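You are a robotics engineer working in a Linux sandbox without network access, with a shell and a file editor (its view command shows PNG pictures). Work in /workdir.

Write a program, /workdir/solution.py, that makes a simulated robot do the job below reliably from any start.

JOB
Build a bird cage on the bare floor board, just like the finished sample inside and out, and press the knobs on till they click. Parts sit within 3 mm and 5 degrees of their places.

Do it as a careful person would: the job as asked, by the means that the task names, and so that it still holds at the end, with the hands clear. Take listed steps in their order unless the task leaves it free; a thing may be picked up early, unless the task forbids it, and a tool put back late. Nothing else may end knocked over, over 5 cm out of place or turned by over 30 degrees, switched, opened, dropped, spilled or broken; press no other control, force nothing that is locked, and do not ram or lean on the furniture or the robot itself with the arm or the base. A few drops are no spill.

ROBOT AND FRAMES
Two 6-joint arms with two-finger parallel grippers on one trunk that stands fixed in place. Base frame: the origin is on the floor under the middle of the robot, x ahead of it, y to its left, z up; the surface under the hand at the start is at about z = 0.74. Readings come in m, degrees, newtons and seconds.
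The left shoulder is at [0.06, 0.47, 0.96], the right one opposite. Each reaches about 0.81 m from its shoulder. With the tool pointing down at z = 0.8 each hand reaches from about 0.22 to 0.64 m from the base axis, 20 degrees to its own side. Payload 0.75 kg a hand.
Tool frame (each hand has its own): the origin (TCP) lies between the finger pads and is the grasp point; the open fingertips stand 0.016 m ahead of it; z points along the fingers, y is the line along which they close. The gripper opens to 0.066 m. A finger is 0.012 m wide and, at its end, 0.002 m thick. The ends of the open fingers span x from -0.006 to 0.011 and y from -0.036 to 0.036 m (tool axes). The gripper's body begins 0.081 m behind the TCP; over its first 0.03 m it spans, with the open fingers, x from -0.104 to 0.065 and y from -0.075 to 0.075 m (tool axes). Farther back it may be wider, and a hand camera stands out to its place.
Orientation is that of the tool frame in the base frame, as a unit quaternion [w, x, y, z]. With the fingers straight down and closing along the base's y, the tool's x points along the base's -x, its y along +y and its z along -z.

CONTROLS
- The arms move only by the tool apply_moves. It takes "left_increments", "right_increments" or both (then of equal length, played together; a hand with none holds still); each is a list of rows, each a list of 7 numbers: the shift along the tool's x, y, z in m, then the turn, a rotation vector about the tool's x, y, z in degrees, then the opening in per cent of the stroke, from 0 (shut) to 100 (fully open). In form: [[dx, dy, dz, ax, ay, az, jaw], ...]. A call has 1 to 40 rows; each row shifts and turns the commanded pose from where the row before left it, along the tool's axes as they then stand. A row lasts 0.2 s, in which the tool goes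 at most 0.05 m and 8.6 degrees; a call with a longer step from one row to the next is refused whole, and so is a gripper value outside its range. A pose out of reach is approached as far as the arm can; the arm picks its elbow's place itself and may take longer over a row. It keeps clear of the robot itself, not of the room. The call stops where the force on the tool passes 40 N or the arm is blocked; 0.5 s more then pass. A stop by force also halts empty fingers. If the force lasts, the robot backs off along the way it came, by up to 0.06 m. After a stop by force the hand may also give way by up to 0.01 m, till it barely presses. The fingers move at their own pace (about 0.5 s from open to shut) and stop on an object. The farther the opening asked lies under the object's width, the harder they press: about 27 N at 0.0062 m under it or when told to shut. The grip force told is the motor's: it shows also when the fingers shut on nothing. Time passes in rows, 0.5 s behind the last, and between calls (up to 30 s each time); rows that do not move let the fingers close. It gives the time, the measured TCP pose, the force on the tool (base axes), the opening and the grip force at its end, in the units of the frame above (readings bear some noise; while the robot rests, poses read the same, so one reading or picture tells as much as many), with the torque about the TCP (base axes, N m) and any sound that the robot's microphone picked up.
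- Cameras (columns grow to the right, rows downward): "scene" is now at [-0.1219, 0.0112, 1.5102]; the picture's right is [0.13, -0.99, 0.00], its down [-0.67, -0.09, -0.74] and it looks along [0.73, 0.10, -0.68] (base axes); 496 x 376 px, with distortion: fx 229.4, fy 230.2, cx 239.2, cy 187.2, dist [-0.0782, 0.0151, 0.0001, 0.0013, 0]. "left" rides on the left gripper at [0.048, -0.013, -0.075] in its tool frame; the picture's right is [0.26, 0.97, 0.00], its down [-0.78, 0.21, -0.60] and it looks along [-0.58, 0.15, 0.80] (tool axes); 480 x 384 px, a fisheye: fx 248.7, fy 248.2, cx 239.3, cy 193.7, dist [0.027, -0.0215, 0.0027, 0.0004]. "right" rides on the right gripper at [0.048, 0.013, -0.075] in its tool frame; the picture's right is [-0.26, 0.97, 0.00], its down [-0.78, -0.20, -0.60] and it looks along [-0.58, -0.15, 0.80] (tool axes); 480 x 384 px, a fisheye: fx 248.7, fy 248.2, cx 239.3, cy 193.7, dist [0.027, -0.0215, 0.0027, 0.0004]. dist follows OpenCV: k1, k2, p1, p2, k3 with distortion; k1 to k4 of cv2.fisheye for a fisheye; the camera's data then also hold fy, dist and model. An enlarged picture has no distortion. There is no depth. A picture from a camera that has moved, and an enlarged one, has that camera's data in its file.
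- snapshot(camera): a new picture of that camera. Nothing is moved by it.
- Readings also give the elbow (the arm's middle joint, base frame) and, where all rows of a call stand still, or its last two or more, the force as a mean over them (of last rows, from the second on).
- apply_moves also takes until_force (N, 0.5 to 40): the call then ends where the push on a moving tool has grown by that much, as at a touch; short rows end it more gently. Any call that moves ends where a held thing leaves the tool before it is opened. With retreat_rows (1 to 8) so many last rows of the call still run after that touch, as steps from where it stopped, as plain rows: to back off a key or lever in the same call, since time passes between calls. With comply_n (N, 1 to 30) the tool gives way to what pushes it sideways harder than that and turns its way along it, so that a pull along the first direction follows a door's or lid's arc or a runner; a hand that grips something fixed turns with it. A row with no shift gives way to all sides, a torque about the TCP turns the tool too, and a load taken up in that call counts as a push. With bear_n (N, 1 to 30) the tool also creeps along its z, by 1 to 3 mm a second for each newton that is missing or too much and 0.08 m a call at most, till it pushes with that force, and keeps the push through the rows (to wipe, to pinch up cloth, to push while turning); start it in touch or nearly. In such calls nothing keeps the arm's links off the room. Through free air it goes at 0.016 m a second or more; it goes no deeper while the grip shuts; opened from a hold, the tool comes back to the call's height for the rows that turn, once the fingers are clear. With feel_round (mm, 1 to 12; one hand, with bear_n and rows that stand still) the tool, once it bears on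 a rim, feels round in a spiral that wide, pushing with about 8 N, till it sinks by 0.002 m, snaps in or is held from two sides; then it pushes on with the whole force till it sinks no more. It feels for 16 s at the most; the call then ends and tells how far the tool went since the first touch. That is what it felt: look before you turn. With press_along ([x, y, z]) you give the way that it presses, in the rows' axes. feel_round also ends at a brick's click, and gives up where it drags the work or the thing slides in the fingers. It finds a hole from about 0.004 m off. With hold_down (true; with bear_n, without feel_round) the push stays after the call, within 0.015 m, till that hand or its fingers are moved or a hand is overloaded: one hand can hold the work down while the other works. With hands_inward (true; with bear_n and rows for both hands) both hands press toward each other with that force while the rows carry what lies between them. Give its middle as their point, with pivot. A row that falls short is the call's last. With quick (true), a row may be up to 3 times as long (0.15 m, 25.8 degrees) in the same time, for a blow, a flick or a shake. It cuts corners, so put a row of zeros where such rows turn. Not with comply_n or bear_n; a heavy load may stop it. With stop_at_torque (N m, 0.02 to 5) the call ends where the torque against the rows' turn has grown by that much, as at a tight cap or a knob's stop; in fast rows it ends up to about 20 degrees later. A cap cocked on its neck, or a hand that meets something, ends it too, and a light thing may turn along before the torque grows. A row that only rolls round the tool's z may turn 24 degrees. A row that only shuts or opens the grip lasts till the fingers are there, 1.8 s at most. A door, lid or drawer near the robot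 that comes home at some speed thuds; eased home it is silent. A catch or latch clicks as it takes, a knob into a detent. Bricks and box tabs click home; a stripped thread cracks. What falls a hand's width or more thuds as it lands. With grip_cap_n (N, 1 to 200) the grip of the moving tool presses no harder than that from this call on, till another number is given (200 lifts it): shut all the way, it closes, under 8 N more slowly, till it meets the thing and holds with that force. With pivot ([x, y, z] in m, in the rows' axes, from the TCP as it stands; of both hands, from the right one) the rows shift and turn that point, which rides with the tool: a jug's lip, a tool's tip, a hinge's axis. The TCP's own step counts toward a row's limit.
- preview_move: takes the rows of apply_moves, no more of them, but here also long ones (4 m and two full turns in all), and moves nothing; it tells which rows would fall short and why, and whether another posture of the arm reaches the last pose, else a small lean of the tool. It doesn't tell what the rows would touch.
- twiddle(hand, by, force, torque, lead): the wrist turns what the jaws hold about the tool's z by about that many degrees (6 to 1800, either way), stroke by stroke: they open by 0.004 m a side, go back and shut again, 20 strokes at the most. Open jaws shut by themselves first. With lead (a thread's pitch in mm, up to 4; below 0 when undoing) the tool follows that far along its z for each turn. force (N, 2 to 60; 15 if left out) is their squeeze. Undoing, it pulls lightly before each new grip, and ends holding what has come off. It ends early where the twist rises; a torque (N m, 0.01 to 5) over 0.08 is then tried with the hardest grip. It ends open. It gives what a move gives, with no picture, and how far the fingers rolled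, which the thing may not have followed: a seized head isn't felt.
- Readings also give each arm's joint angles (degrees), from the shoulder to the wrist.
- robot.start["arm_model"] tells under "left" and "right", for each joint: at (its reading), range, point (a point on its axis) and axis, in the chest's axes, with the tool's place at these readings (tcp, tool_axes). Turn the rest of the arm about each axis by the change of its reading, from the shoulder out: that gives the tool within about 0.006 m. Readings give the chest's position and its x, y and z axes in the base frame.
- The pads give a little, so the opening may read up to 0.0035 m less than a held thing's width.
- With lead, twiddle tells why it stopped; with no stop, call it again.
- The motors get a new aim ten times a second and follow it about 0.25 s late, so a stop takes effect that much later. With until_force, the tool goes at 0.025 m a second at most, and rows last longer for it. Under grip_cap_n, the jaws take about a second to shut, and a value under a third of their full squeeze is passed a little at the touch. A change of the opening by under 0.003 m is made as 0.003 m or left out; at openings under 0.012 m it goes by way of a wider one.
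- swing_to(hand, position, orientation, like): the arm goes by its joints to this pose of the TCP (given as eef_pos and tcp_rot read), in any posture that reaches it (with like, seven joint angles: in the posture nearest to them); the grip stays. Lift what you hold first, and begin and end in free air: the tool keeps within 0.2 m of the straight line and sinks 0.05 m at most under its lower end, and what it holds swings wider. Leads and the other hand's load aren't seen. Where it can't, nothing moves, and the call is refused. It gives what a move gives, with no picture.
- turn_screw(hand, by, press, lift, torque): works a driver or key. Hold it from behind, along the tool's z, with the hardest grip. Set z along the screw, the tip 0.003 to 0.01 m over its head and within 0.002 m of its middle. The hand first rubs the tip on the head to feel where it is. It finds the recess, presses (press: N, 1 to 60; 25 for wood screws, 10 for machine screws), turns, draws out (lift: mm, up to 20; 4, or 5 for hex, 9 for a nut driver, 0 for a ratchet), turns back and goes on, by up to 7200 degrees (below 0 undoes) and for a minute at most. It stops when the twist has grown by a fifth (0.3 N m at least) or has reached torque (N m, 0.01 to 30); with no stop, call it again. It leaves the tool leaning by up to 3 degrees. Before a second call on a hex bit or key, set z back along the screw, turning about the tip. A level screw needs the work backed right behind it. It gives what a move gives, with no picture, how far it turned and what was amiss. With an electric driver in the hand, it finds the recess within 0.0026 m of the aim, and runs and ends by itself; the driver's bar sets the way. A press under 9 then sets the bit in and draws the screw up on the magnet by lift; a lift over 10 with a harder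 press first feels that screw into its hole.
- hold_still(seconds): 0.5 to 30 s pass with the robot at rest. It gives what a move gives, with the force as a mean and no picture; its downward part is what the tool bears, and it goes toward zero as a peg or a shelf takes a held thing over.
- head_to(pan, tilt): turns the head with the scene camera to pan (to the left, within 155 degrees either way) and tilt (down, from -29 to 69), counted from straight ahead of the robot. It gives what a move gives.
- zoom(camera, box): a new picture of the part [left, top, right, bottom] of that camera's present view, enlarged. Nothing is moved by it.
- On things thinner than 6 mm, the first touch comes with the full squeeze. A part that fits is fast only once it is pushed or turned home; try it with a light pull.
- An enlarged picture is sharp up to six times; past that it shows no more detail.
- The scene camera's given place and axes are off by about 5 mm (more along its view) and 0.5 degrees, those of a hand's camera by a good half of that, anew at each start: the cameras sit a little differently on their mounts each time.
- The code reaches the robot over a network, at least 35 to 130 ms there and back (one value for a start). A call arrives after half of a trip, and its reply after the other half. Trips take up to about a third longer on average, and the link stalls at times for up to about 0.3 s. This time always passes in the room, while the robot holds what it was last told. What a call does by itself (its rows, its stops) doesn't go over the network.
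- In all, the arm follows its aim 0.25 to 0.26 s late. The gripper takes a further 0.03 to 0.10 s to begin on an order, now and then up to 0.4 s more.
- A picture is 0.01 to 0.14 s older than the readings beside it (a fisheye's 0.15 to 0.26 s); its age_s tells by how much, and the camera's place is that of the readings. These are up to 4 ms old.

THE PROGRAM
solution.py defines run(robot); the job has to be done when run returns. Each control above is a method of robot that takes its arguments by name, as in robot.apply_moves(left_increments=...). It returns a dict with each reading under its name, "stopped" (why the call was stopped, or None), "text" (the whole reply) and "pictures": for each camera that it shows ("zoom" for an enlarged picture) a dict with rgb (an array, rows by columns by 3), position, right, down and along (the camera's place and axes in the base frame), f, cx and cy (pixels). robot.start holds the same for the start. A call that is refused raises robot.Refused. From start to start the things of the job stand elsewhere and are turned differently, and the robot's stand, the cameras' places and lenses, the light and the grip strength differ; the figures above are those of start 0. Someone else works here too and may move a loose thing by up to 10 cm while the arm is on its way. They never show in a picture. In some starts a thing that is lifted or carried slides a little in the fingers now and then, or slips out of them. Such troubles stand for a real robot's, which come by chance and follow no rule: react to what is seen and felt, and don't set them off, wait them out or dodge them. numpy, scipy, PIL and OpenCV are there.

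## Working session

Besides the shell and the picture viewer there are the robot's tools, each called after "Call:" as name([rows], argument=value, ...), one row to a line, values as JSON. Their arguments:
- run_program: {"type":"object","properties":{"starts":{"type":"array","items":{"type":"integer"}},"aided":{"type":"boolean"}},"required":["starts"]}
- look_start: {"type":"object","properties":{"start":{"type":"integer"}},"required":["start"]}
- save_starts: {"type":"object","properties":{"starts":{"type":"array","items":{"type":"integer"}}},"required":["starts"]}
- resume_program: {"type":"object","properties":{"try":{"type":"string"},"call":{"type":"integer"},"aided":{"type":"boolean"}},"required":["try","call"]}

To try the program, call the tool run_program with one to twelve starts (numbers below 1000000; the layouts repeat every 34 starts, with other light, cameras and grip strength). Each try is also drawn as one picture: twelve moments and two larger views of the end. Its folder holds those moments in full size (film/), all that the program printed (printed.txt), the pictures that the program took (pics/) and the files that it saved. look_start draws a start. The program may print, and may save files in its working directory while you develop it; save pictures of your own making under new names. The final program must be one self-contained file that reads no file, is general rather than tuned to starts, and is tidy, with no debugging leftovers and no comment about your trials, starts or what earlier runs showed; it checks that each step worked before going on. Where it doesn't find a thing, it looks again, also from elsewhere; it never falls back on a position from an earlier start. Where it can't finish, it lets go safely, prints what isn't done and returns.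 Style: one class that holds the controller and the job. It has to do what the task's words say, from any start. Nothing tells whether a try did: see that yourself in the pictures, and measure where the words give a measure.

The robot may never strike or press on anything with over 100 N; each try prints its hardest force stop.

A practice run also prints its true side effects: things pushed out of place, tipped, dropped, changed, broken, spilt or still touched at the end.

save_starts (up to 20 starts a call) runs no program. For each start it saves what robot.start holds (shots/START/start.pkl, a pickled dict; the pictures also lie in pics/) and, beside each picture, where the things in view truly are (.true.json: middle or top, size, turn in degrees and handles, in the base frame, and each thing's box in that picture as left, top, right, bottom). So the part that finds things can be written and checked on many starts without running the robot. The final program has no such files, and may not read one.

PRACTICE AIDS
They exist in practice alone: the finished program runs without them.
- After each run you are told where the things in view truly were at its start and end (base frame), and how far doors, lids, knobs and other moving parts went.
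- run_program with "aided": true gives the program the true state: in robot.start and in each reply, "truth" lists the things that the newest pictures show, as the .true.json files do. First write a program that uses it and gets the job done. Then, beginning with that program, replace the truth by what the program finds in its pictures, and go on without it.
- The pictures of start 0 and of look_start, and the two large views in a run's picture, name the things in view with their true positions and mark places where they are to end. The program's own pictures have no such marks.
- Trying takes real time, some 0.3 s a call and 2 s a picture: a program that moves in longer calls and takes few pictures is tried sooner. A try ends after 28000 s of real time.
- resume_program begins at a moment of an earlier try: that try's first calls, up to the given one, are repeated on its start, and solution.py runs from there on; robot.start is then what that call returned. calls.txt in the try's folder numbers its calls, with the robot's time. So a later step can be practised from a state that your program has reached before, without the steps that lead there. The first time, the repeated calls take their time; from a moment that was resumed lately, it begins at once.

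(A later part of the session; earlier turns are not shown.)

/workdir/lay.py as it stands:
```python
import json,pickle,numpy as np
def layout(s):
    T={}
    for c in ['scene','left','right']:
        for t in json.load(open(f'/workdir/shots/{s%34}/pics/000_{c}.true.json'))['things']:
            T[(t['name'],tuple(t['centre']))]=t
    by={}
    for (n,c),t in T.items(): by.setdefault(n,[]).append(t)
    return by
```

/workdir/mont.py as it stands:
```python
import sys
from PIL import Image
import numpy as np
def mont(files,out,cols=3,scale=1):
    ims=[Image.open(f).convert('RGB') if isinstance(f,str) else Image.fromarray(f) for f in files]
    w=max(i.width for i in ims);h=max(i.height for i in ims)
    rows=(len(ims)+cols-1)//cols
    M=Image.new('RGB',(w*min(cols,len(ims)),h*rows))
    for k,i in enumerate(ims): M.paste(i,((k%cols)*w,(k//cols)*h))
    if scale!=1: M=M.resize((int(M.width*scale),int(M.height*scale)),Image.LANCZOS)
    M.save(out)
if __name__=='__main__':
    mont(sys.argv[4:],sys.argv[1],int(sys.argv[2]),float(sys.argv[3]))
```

```bash
cd /workdir; cat src/c_vision.py dev.py src/kin.py
```

```text
# ---------------------------------------------------------------- fitting shapes to pictures

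# The hue of each stuff as (log red/green, log blue/green), and its deviations.
HUES = {GREEN: ((-0.20, -0.25), (0.10, 0.12)), BROWN: ((0.66, -0.48), (0.14, 0.16)),
        PALE: ((0.20, -0.60), (0.11, 0.16)), RED: ((1.25, -0.10), (0.28, 0.16)), TEAL: ((-0.60, -0.02), (0.25, 0.10)),
        DARK: ((0.0, 0.0), (0.12, 0.12))}


def project(lens, points):
    """Pixels of points that are given in the camera's frame."""
    x, y, z = np.atleast_2d(points).T
    k = lens.get("dist")
    if lens.get("model") == "fisheye":
        r = np.hypot(x, y) + 1e-12
        t = np.arctan2(r, z)
        gain = t * (1 + k[0] * t ** 2 + k[1] * t ** 4 + k[2] * t ** 6 + k[3] * t ** 8) / r
        x, y = x * gain, y * gain
    else:
        x, y = x / np.maximum(z, 1e-3), y / np.maximum(z, 1e-3)
        if lens.get("model") == "radial":
            r = x * x + y * y
            gain = 1 + k[0] * r + k[1] * r * r
            x, y = (x * gain + 2 * k[2] * x * y + k[3] * (r + 2 * x * x),
                    y * gain + k[2] * (r + 2 * y * y) + 2 * k[3] * x * y)
    return np.stack([lens["f"] * x + lens["cx"], lens.get("fy", lens["f"]) * y + lens["cy"]], 1)


def pixels(view, points):
    return project(view.lens, apply(inv(world(view.camera)), np.atleast_2d(points)))


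def likeness(colours):
    """How well each colour goes with each stuff, from 0 to 1, along a new last axis."""
    logs = np.log(colours + 4.0)
    hue = logs[..., [0, 2]] - logs[..., 1:2]
    out = np.ones(colours.shape[:-1] + (7,), np.float32)
    for stuff, (middle, deviation) in HUES.items():
        out[..., stuff] = 1 / (1 + (np.sum(((hue - middle) / deviation) ** 2, -1) / 4) ** 2)
    out[..., DARK] *= colours.max(-1) < 125
    return out


def cast(things, eye, rays):
    """What rays from the eye meet first: depth, stuff, tone and normal."""
    depth = np.where(rays[:, 2] < -0.05, (TABLE_Z - eye[2]) / np.minimum(rays[:, 2], -0.05), 9.0)
    stuff, tone = np.full(len(rays), ANY), np.ones(len(rays))
    normal, owner = np.tile(UP, (len(rays), 1)), np.full(len(rays), -1)
    depth += 0.02
    for number, thing in enumerate(things):
        T = world(thing)
        start, ways = apply(inv(T), eye), rays @ T[:3, :3]
        for part in thing.pieces:
            towards = part.middle - start
            near = ways @ towards > np.sqrt(max(towards @ towards - part.radius ** 2, 0)) - 1e-9
            near = np.flatnonzero(near & (owner == number) if part.cut else near | (towards @ towards < part.radius ** 2))
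            if not len(near):
                continue
            slope = ways[near] @ part.planes[:, :3].T + 1e-15
            reach = -(part.planes[:, :3] @ start + part.planes[:, 3]) / slope
            ins, outs = np.where(slope < 0, reach, -np.inf), np.where(slope > 0, reach, np.inf)
            enter, leave = ins.max(1), outs.min(1)
            if part.cut:
                hit = (enter < depth[near] + 1e-6) & (depth[near] < leave)
                found, faces = leave[hit], -part.planes[outs[hit].argmin(1), :3]
            else:
                hit = (enter < leave) & (enter > 0) & (enter < depth[near])
                found, faces = enter[hit], part.planes[ins[hit].argmax(1), :3]
            hit = near[hit]
            depth[hit], normal[hit], owner[hit] = found, faces @ T[:3, :3].T, number
            stuff[hit], tone[hit] = part.stuff, part.tone
    return SimpleNamespace(depth=depth, stuff=stuff, tone=tone * (1 + 0.25 * normal[:, 2]), normal=normal, owner=owner)


def outline(view, thing, gap):
    """Points along a thing's edges that face the camera, some pixels apart, with the edges' directions."""
    T = world(thing)
    eye = apply(inv(T), world(view.camera)[:3, 3])
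    ends = []
    for part in thing.pieces:
        a, b, first, second = part.edges.transpose(1, 0, 2)
        facing = [np.sum(n * (eye - a), 1) > 0 for n in (first, second)]
        sharp = np.sum(first * second, 1) < 0.8
        ends.append(part.edges[sharp if part.cut else (facing[0] != facing[1]) | (sharp & facing[0]), :2])
    a, b = np.concatenate(ends).transpose(1, 0, 2)
    ray = (a + b) / 2 - eye
    span = np.linalg.norm(np.cross(b - a, ray), axis=1) / np.sum(ray * ray, 1) * view.lens["f"]
    total = np.cumsum(np.minimum(span, 1500))
    along = np.arange(gap / 2, total[-1], gap)
    edge = np.searchsorted(total, along)
    part = (total[edge] - along) / np.minimum(span[edge], 1500)
    return apply(T, a[edge] + (b - a)[edge] * part[:, None]), unit(b - a)[edge] @ T[:3, :3].T


def edge_marks(view, things, targets, reach, most=700):
    """The targets' visible edge points, each with the picture's edge strength across it."""
    eye = world(view.camera)[:3, 3]
    height, width = view.rgb.shape[:2]
    found = []
    for number, thing in enumerate(targets):
        points, ways = outline(view, thing, 4.0)
        uv = pixels(view, points)
        ahead = unit(points - eye) @ world(view.camera)[:3, 2] > 0.3
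        keep = np.flatnonzero(ahead & np.all((uv > 4) & (uv < (width - 5, height - 5)), 1))
        keep = keep[::1 + len(keep) // (2 * most)]
        found.append((points[keep], ways[keep], np.full(len(keep), number)))
    points, ways, target = map(np.concatenate, zip(*found))
    if not len(points):
        return None
    depth = np.linalg.norm(points - eye, axis=1)
    across = unit(np.cross(points - eye, ways))
    uv = pixels(view, points)
    tangent = unit(pixels(view, points + 1e-5 * ways) - uv)
    normal = tangent[:, ::-1] * (1, -1)
    gain = np.sum((pixels(view, points + 1e-5 * across) - uv) * normal, 1) / 1e-5
    step = across / np.where(np.abs(gain) < 1, 1, gain)[:, None]
    hits = cast(things, eye, unit(np.concatenate([points + k * step for k in (-1.5, 1.5, -0.05, 0.05)]) - eye))
    left, right, inner, outer = [SimpleNamespace(**{key: value[k * len(points):(k + 1) * len(points)]
                                                    for key, value in vars(hits).items()}) for k in range(4)]
    seen = (np.abs(inner.depth - depth) < 0.0015) | (np.abs(outer.depth - depth) < 0.0015)
    seen &= np.minimum(inner.depth, outer.depth) > depth - 0.0015
    same = left.stuff == right.stuff
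    contrast = np.log(right.tone / left.tone)
    seen &= ~same | (np.sum(left.normal * right.normal, 1) < 0.8) | (np.abs(contrast) > 0.2) \
        | (np.abs(left.depth - right.depth) > 0.02)
    keep = np.flatnonzero(seen)
    if not len(keep):
        return None
    offsets = np.arange(-reach - 3, reach + 4)
    line = uv[keep, None] + offsets[:, None] * normal[keep, None]
    profile = sum(cv2.remap(view.rgb, (line + k * tangent[keep, None]).astype(np.float32), None, cv2.INTER_LINEAR,
                            borderMode=cv2.BORDER_REPLICATE) for k in (-1.3, 0, 1.3)) / 3
    change = (profile[:, 2:] - profile[:, :-2]) / (profile[:, 2:] + profile[:, :-2] + 50).mean(2, keepdims=True)
    light = change.mean(2)
    strength = np.sqrt(light ** 2 + 3 * change.var(2))
    like = likeness(profile)
    rows = np.arange(len(keep))
    fits = []
    for side, window in ((left, slice(1, -5)), (right, slice(5, -1))):
        stuff = side.stuff[keep]
        fit = like[rows, :, stuff]
        rival = like[rows, :, np.where(side is left, right.stuff, left.stuff)[keep]]
        fit = np.where((stuff == ANY)[:, None], 1 - 0.8 * rival * (~same[keep, None]), fit)
        fits.append((fit * (1 - like[:, :, DARK] * (side.tone[keep] > 0.45)[:, None]))[:, window])
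    before, peak, after = strength[:, 1:-3], strength[:, 2:-2], strength[:, 3:-1]
    score = np.clip((peak - 0.012) / (peak + 0.03), 0, 1) * (peak >= before) * (peak > after) * fits[0] * fits[1]
    wrong_way = light[:, 2:-2] * contrast[keep, None] < 0
    score *= np.where(same[keep, None], np.where(wrong_way & (np.abs(contrast[keep, None]) > 0.25), 0.15, 0.6), 1.0)
    place = offsets[3:-3] + 0.5 * (after - before) / np.maximum(2 * peak - after - before, 1e-6) * (score > 0)
    hidden = like[:, reach:reach + 7, DARK].max(1) > 0.5
    return SimpleNamespace(view=view, points=points[keep], push=across[keep] * gain[keep, None], uv=uv[keep],
                           normal=normal[keep], target=target[keep], score=score, place=place, hidden=hidden,
                           plain=~same[keep])


def sensitivity(marks, targets, free):
    """Pixels that each mark moves across its edge for one deviation of each free pose."""
    columns = []
    for thing, root in free:
        sign = np.array([float(rides_on(t, thing)) for t in targets])[marks.target] - rides_on(marks.view.camera, thing)
        lever = marks.points - world(thing)[:3, 3]
        columns.append(sign[:, None] * (np.hstack([marks.push, np.cross(lever, marks.push)]) @ root))
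    return np.hstack(columns)


def best_guess(J, score, past, chance):
    """The step, within the deviations, that lays most marks on edges: a narrowing random search."""
    reach = score.shape[1] // 2
    pick = chance.permutation(len(J))[:350]
    J, score = J[pick], score[pick]
    values, axes = np.linalg.eigh(J.T @ J / len(J))
    size = np.sqrt(np.maximum(values, 1e-12))
    axes, size = axes[:, size > 0.4], size[size > 0.4]
    if not len(size):
        return np.zeros(J.shape[1])
    moves, rows = (J @ axes).astype(np.float32), np.arange(len(J)) * (2 * reach + 3)
    tries, blur = 1.3 * chance.standard_normal((2500, len(size))) - past @ axes, max(size.max() / 4, 1.0)
    tries[0] = 0
    while True:
        width = int(2 * blur)
        kernel = -0.5 * (np.arange(-width, width + 1)[None] / blur) ** 2
        field = np.exp(ndimage.grey_dilation(np.log(score + 1e-4), structure=kernel, mode="constant", cval=-9))
        field = np.pad(field, ((0, 0), (1, 1))).ravel()
        at = np.clip(np.rint(tries.astype(np.float32) @ moves.T).astype(int) + reach + 1, 0, 2 * reach + 2)
        worth = field[rows + at].mean(1) - 0.002 * np.sum((tries + past @ axes) ** 2, 1)
        best = tries[np.argsort(-worth)[:25]]
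        if blur <= 0.8:
            return axes @ best[0]
        jitter = chance.standard_normal((1000, len(size))) * np.minimum(blur / size, 0.7)
        tries = np.vstack([best, np.tile(best, (40, 1)) + jitter * chance.uniform(0.2, 1, (1000, 1))])
        blur = max(blur * 0.65, 0.8)


def fit(views, things, targets, free, search=True):
    """Move the free poses, each given with its spread, till the targets' edges lie on those in the pictures."""
    chance = np.random.default_rng(0)
    count = sum(root.shape[1] for _, root in free)
    past, information = np.zeros(count), np.eye(count)
    starts = [(world(thing), world(thing.parent) if thing.parent else np.eye(4)) for thing, _ in free]
    marks = []
    for stage in (["probe", "search"] if search else []) + ["wide", "close"]:
        reach = {"probe": 1, "wide": 7, "close": 4}.get(stage) or reach
        marks = [m for m in (edge_marks(view, things, targets, reach) for view in views) if m]
        if not marks:
            break
        J = np.vstack([sensitivity(m, targets, free) for m in marks])
        score, place = np.vstack([m.score for m in marks]), np.vstack([m.place for m in marks])
        if stage == "probe":
            reach = int(np.clip(3 * np.percentile(np.linalg.norm(J, axis=1), 80), 5, 90))
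            continue
        step = best_guess(J, score, past, chance) if stage == "search" else np.zeros(count)
        group = np.concatenate([k * len(targets) + m.target for k, m in enumerate(marks)])
        share = np.minimum(1, 60 / np.bincount(group)[group])
        rows = np.arange(len(J))
        for blur in {"search": (1.5, 1.0), "wide": (2.5, 1.8, 1.2, 1.0), "close": (1.0, 0.8, 0.7, 0.7)}[stage]:
            nearness = score * np.exp(-0.5 * ((place - (J @ step)[:, None]) / blur) ** 2)
            chosen = nearness.argmax(1)
            weight = nearness[rows, chosen] * share / blur ** 2
            information = J.T @ (J * weight[:, None]) + np.eye(count)
            step = np.linalg.solve(information, J.T @ (weight * place[rows, chosen]) - past)
        past, column = past + step, 0
        for (thing, root), (start, base) in zip(free, starts):
            moved = nudged(start, root @ past[column:column + root.shape[1]])
            thing.local = inv(base) @ moved
            column += root.shape[1]
    result = SimpleNamespace(marks=marks, match={}, count={}, doubt={}, strain=float(np.abs(past).max(initial=0)))
    covariance, column = np.linalg.inv(information), 0
    for thing, root in free:
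        span = slice(column, column + root.shape[1])
        result.doubt[thing.name] = root @ covariance[span, span] @ root.T
        column = span.stop
    for number, thing in enumerate(targets):
        hits = [((m.score > 0.12) & (np.abs(m.place) < 1.3)).any(1)[(m.target == number) & ~m.hidden] for m in marks]
        hits = np.concatenate(hits + [np.zeros(0)])
        result.count[thing.name], result.match[thing.name] = len(hits), hits.sum() / (len(hits) + 3)
    return result


import pickle,sys,time,glob,json
for f in ['a_geom','b_shapes','c_vision']: exec(open(f'/workdir/src/{f}.py').read())
from lay import layout
from mont import mont
np.set_printoptions(precision=2,suppress=True,linewidth=200)
def cam_T(p): return pose(p['position'],Rotation.from_matrix(np.array([p['right'],p['down'],p['along']],float).T).as_matrix())
def tcp(r,h): return pose(r[h+'_eef_pos'],Rotation.from_quat(r[h+'_tcp_rot'],scalar_first=True).as_matrix())
def truth_things(s):
    L=layout(s);T={}
    def F(t,dz): return flat(t['centre'][0],t['centre'][1],dz,t['yaw'])
    T['board']=frame('board',F(L['cage floor board'][0],.76)@shift(0,.011),kind='board')
    P=L['cage post'];c=np.mean([t['centre'] for t in P+L['bird perch']],0);yaw=heading(np.array(P[3]['centre'])-L['bird perch'][0]['centre'])
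    R=T['post rack']=frame('post rack',flat(c[0],c[1],.76,yaw),kind='post rack')
    T['perch']=frame('perch',shift(-.1),R,'perch')
    for i in range(4): T[f'post{i}']=frame(f'post{i}',shift(-.05+.05*i),R,'post')
    W=L['short cage wall']+L['cage door wall']+L['long cage wall'];c=np.mean([t['centre'] for t in W],0);yaw=heading(np.array(W[3]['centre'])-W[0]['centre'])-90
    R=T['wall rack']=frame('wall rack',flat(c[0],c[1],.748,yaw),kind='wall rack')
    for i,k in enumerate(['short wall','short wall','door wall','long wall']): T[f'wall{i}']=frame(f'wall{i}',shift(0,-.105+.07*i),R,k)
    T['roof']=frame('roof',F(L['cage roof'][0],.74+ROOF_THICKNESS*MM),kind='roof')
    T['cup']=frame('cup',F(L['seed cup'][0],.74),kind='cup')
    for i,t in enumerate(L['corner knob']): T[f'knob{i}']=frame(f'knob{i}',F(t,.7505)@about(1,90)@shift(0,0,-.0135),kind='knob')
    return T
def mkview(p,cam,gain=(1,1,1)): return SimpleNamespace(lens=p,camera=cam,rgb=(p['rgb']*np.array(gain)).astype(np.float32))
def draw(view,things,targets,scale=2,reach=4):
    im=cv2.resize(view.lens['rgb'],None,fx=scale,fy=scale,interpolation=cv2.INTER_CUBIC)
    m=edge_marks(view,things,targets,reach,most=3000)
    if m:
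        ok=((m.score>.12)&(np.abs(m.place)<1.3)).any(1)
        for p,o,h in zip(m.uv,ok,m.hidden):
            c=(p+.5)*scale-.5
            cv2.circle(im,(int(c[0]*16),int(c[1]*16)),18,(0,255,255) if o else (90,90,255) if h else (255,0,255),-1,cv2.LINE_AA,4)
    return im
def pics(run):
    "[(camera, picture, readings)]"
    out=[]
    for name,k,r,P,last,t in pickle.load(open(f'/workdir/runs/{run}/log.pkl','rb')):
        if P: out.append((k['camera'],list(P.values())[0],last))
    return out
def ortho(view,T,xr,yr,res,grid=5):
    "picture of the plane z=0 of T; xr,yr in mm; res px/mm"
    xs=np.arange(xr[0],xr[1],1/res);ys=np.arange(yr[1],yr[0],-1/res);X,Y=np.meshgrid(xs,ys)
    uv=pixels(view,apply(T,np.c_[X.ravel(),Y.ravel(),0*X.ravel()]*MM)).reshape(*X.shape,2).astype(np.float32)
    im=cv2.remap(view.lens['rgb'],uv,None,cv2.INTER_CUBIC);ov=im.copy()
    for x in range(int(np.ceil(xr[0]/grid))*grid,int(xr[1]),grid):
        u=int(round((x-xr[0])*res));cv2.line(ov,(u,0),(u,im.shape[0]),(0,255,255),1);cv2.putText(im,str(x),(u+1,10),0,.35,(255,255,255))
    for y in range(int(np.ceil(yr[0]/grid))*grid,int(yr[1]),grid):
        u=int(round((yr[1]-y)*res));cv2.line(ov,(0,u),(im.shape[1],u),(0,255,255),1);cv2.putText(im,str(y),(0,u-1),0,.35,(255,255,255))
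    return cv2.addWeighted(im,.75,ov,.25,0)
def edges1d(view,T,a,b,w=1.0,th=3):
    "positions (mm) of the edges along a->b in plane T"
    a=np.array(a,float);b=np.array(b,float);n=int(np.linalg.norm(b-a)/.05);t=np.linspace(0,1,n)[:,None];d=unit(b-a);m=np.array([-d[1],d[0]])
    pr=0
    for k in np.linspace(-w,w,9):
        p=a+(b-a)*t+k*m;uv=pixels(view,apply(T,np.c_[p,0*t]*MM))
        pr=pr+cv2.remap(view.rgb,uv[None].astype(np.float32),None,cv2.INTER_CUBIC)[0]/9
    px=np.linalg.norm(uv[-1]-uv[0])/n
    g=np.linalg.norm(ndimage.gaussian_filter1d(pr,.7/px,axis=0,order=1),axis=1)/px
    i=np.flatnonzero((g[1:-1]>g[2:])&(g[1:-1]>=g[:-2])&(g[1:-1]>th))+1;k=np.argmax(np.abs(d))
    return ' '.join('%.2f(%d)'%(p[j,k]-w*m[k],g[j]) for j in i)
import numpy as np, cv2, pickle, time
from scipy.spatial.transform import Rotation as Rot
def rot(v): return cv2.Rodrigues(np.asarray(v,float))[0]
def rotvec(R): return Rot.from_matrix(R).as_rotvec()
def Rx(a): return rot([a,0,0])
def Ry(a): return rot([0,a,0])
def Rz(a): return rot([0,0,a])
def pose(R=None,p=(0,0,0)):
    T=np.eye(4)
    if R is not None: T[:3,:3]=R
    T[:3,3]=p
    return T
def inv(T): return pose(T[:3,:3].T,-T[:3,:3].T@T[:3,3])
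D=np.pi/180
def tool_R(az,pitch,roll=0):
    "az: heading, pitch: below horizontal (90 = down)"
    return Rz(az*D)@Ry((90+pitch)*D)@Rz(roll*D)
SH={'left':np.array([.06,.47,.96]),'right':np.array([.06,-.47,.96])}
SG={'left':-1,'right':1}
def fk(h,q):
    s=SG[h];q=np.radians(q)
    R=Rz(s*q[0])@Ry(q[1]);e=SH[h]+R@[.06,0,.3]
    R=R@Ry(q[2]);w=e+R@[0,0,.3]
    R=R@Rz(s*q[3])@Ry(q[4])@Rz(s*q[5])
    return pose(R,w+R@[0,0,.2])
class Dev:
    def __init__(s,robot):
        s.r=robot;s.last=robot.start;s.log=[];s.cmd={h:s.read(h) for h in SH};s.jaw={h:100 for h in SH};s.t0=time.time()
    def call(s,name,**k):
        t=time.time()
        r=getattr(s.r,name)(**k)
        if 'left_eef_pos' in r: s.last=r
        s.log.append((name,k,{a:b for a,b in r.items() if a!='pictures'},r.get('pictures'),{a:b for a,b in s.last.items() if a not in('pictures','text')},time.time()-t))
        return r
    def read(s,h):
        q=s.last[h+'_tcp_rot']
        return pose(Rot.from_quat(q,scalar_first=True).as_matrix(),s.last[h+'_eef_pos'])
    def swing(s,h,T,**k):
        r=s.call('swing_to',hand=h,position=T[:3,3].tolist(),orientation=Rot.from_matrix(T[:3,:3]).as_quat(scalar_first=True).tolist(),**k)
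        s.cmd[h]=T.copy();return r
    def move(s,h,T,jaw=None,step=.03,turn=7,extra=0,**k):
        if jaw is not None: s.jaw[h]=jaw
        A=s.cmd[h];w=rotvec(A[:3,:3].T@T[:3,:3]);d=T[:3,3]-A[:3,3]
        n=int(max(1,np.ceil(np.linalg.norm(d)/step),np.ceil(np.linalg.norm(w)/D/turn)))
        rows=[[*((A[:3,:3]@rot(w*i/n)).T@d/n),*(w/n/D),s.jaw[h]] for i in range(n)]+[[0]*6+[s.jaw[h]]]*extra
        r=s.call('apply_moves',**{h+'_increments':[[float(x) for x in a] for a in rows]},**k)
        s.cmd[h]=T.copy();return r
    def err(s,h):
        T=s.read(h);C=s.cmd[h]
        return np.round((T[:3,3]-C[:3,3])*1e3,1),np.round(rotvec(T[:3,:3]@C[:3,:3].T)/D,2)
    def save(s): pickle.dump(s.log,open('log.pkl','wb'))
def cam_T(p): return pose(np.array([p['right'],p['down'],p['along']],float).T,p['position'])
def proj_raw(p,X,T=None):
    T=cam_T(p) if T is None else T
    c=(np.atleast_2d(X)-T[:3,3])@T[:3,:3]
    if p.get('model')=='fisheye':
        r=np.hypot(c[:,0],c[:,1])+1e-12;t=np.arctan2(r,c[:,2]);k=p['dist']
        g=t*(1+k[0]*t**2+k[1]*t**4+k[2]*t**6+k[3]*t**8)/r
        x,y=c[:,0]*g,c[:,1]*g
    else:
        x,y=c[:,0]/c[:,2],c[:,1]/c[:,2]
        if p.get('model')=='radial':
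            k=p['dist'];r=x*x+y*y;g=1+k[0]*r+k[1]*r*r
            x,y=x*g+2*k[2]*x*y+k[3]*(r+2*x*x),y*g+k[2]*(r+2*y*y)+2*k[3]*x*y
    return np.stack([p['f']*x+p['cx'],p.get('fy',p['f'])*y+p['cy']],1)
def zoom_at(d,cam,X,half):
    p=d.r.start['pictures'][cam]
    if cam=='scene': T=cam_T(p)
    else:
        s=d.r.start
        T0=pose(Rot.from_quat(s[cam+'_tcp_rot'],scalar_first=True).as_matrix(),s[cam+'_eef_pos'])
        T=d.read(cam)@inv(T0)@cam_T(p)
    u,v=proj_raw(p,X,T)[0];H,W=p['rgb'].shape[:2]
    u=np.clip(u,half,W-half);v=np.clip(v,half,H-half)
    return d.call('zoom',camera=cam,box=[int(u-half),int(v-half),int(u+half),int(v+half)])
def settle(d,h,T,n=3,**k):
    d.move(h,T,**k)
    for i in range(n):
        M=d.read(h);C=d.cmd[h].copy()
        if np.linalg.norm(T[:3,3]-M[:3,3])<.001: break
        C[:3,3]+=T[:3,3]-M[:3,3]
        d.move(h,C)
    print('settle',h,np.round((d.read(h)[:3,3]-T[:3,3])*1e3,1),d.err(h),d.last['stopped'])
L1=np.hypot(.06,.3);A1=np.arctan2(.06,.3)
def ik(h,T,near):
    s=SG[h];w=T[:3,3]-.2*T[:3,2]-SH[h];r=np.hypot(w[0],w[1]);L=np.linalg.norm(w)
    c=(L*L-L1*L1-.09)/(2*L1*.3)
    if abs(c)>1: return None
    b=np.arccos(c);az=np.arctan2(w[1],w[0])
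    q1=np.arctan2(r,w[2])-np.arctan2(.3*np.sin(b),L1+.3*np.cos(b))-A1;q2=b+A1
    M=(Rz(az)@Ry(q1+q2)).T@T[:3,:3];out=[]
    for f in(1,-1):
        q4=f*np.arccos(np.clip(M[2,2],-1,1));q3=np.arctan2(f*M[1,2],f*M[0,2]);q5=np.arctan2(f*M[2,1],-f*M[2,0])
        out.append(np.degrees([s*az,q1,q2,s*q3,q4,s*q5]))
    return min(out,key=lambda q:np.abs(q-near).sum())
def joints(r,h):
    from scipy.optimize import least_squares
    q0=np.array(r[h+'_joint angles'])[[0,1,3,4,5,6]];Rm=Rot.from_quat(r[h+'_tcp_rot'],scalar_first=True).as_matrix()
    def f(q):
        T=fk(h,q);e=SH[h]+Rz(SG[h]*q[0]*D)@Ry(q[1]*D)@[.06,0,.3]
        return np.r_[(q-q0)/.03,(T[:3,3]-r[h+'_eef_pos'])/1e-4,(e-r[h+'_elbow'])/1e-4,rotvec(T[:3,:3]@Rm.T)/1e-3]
    return least_squares(f,q0).x
```

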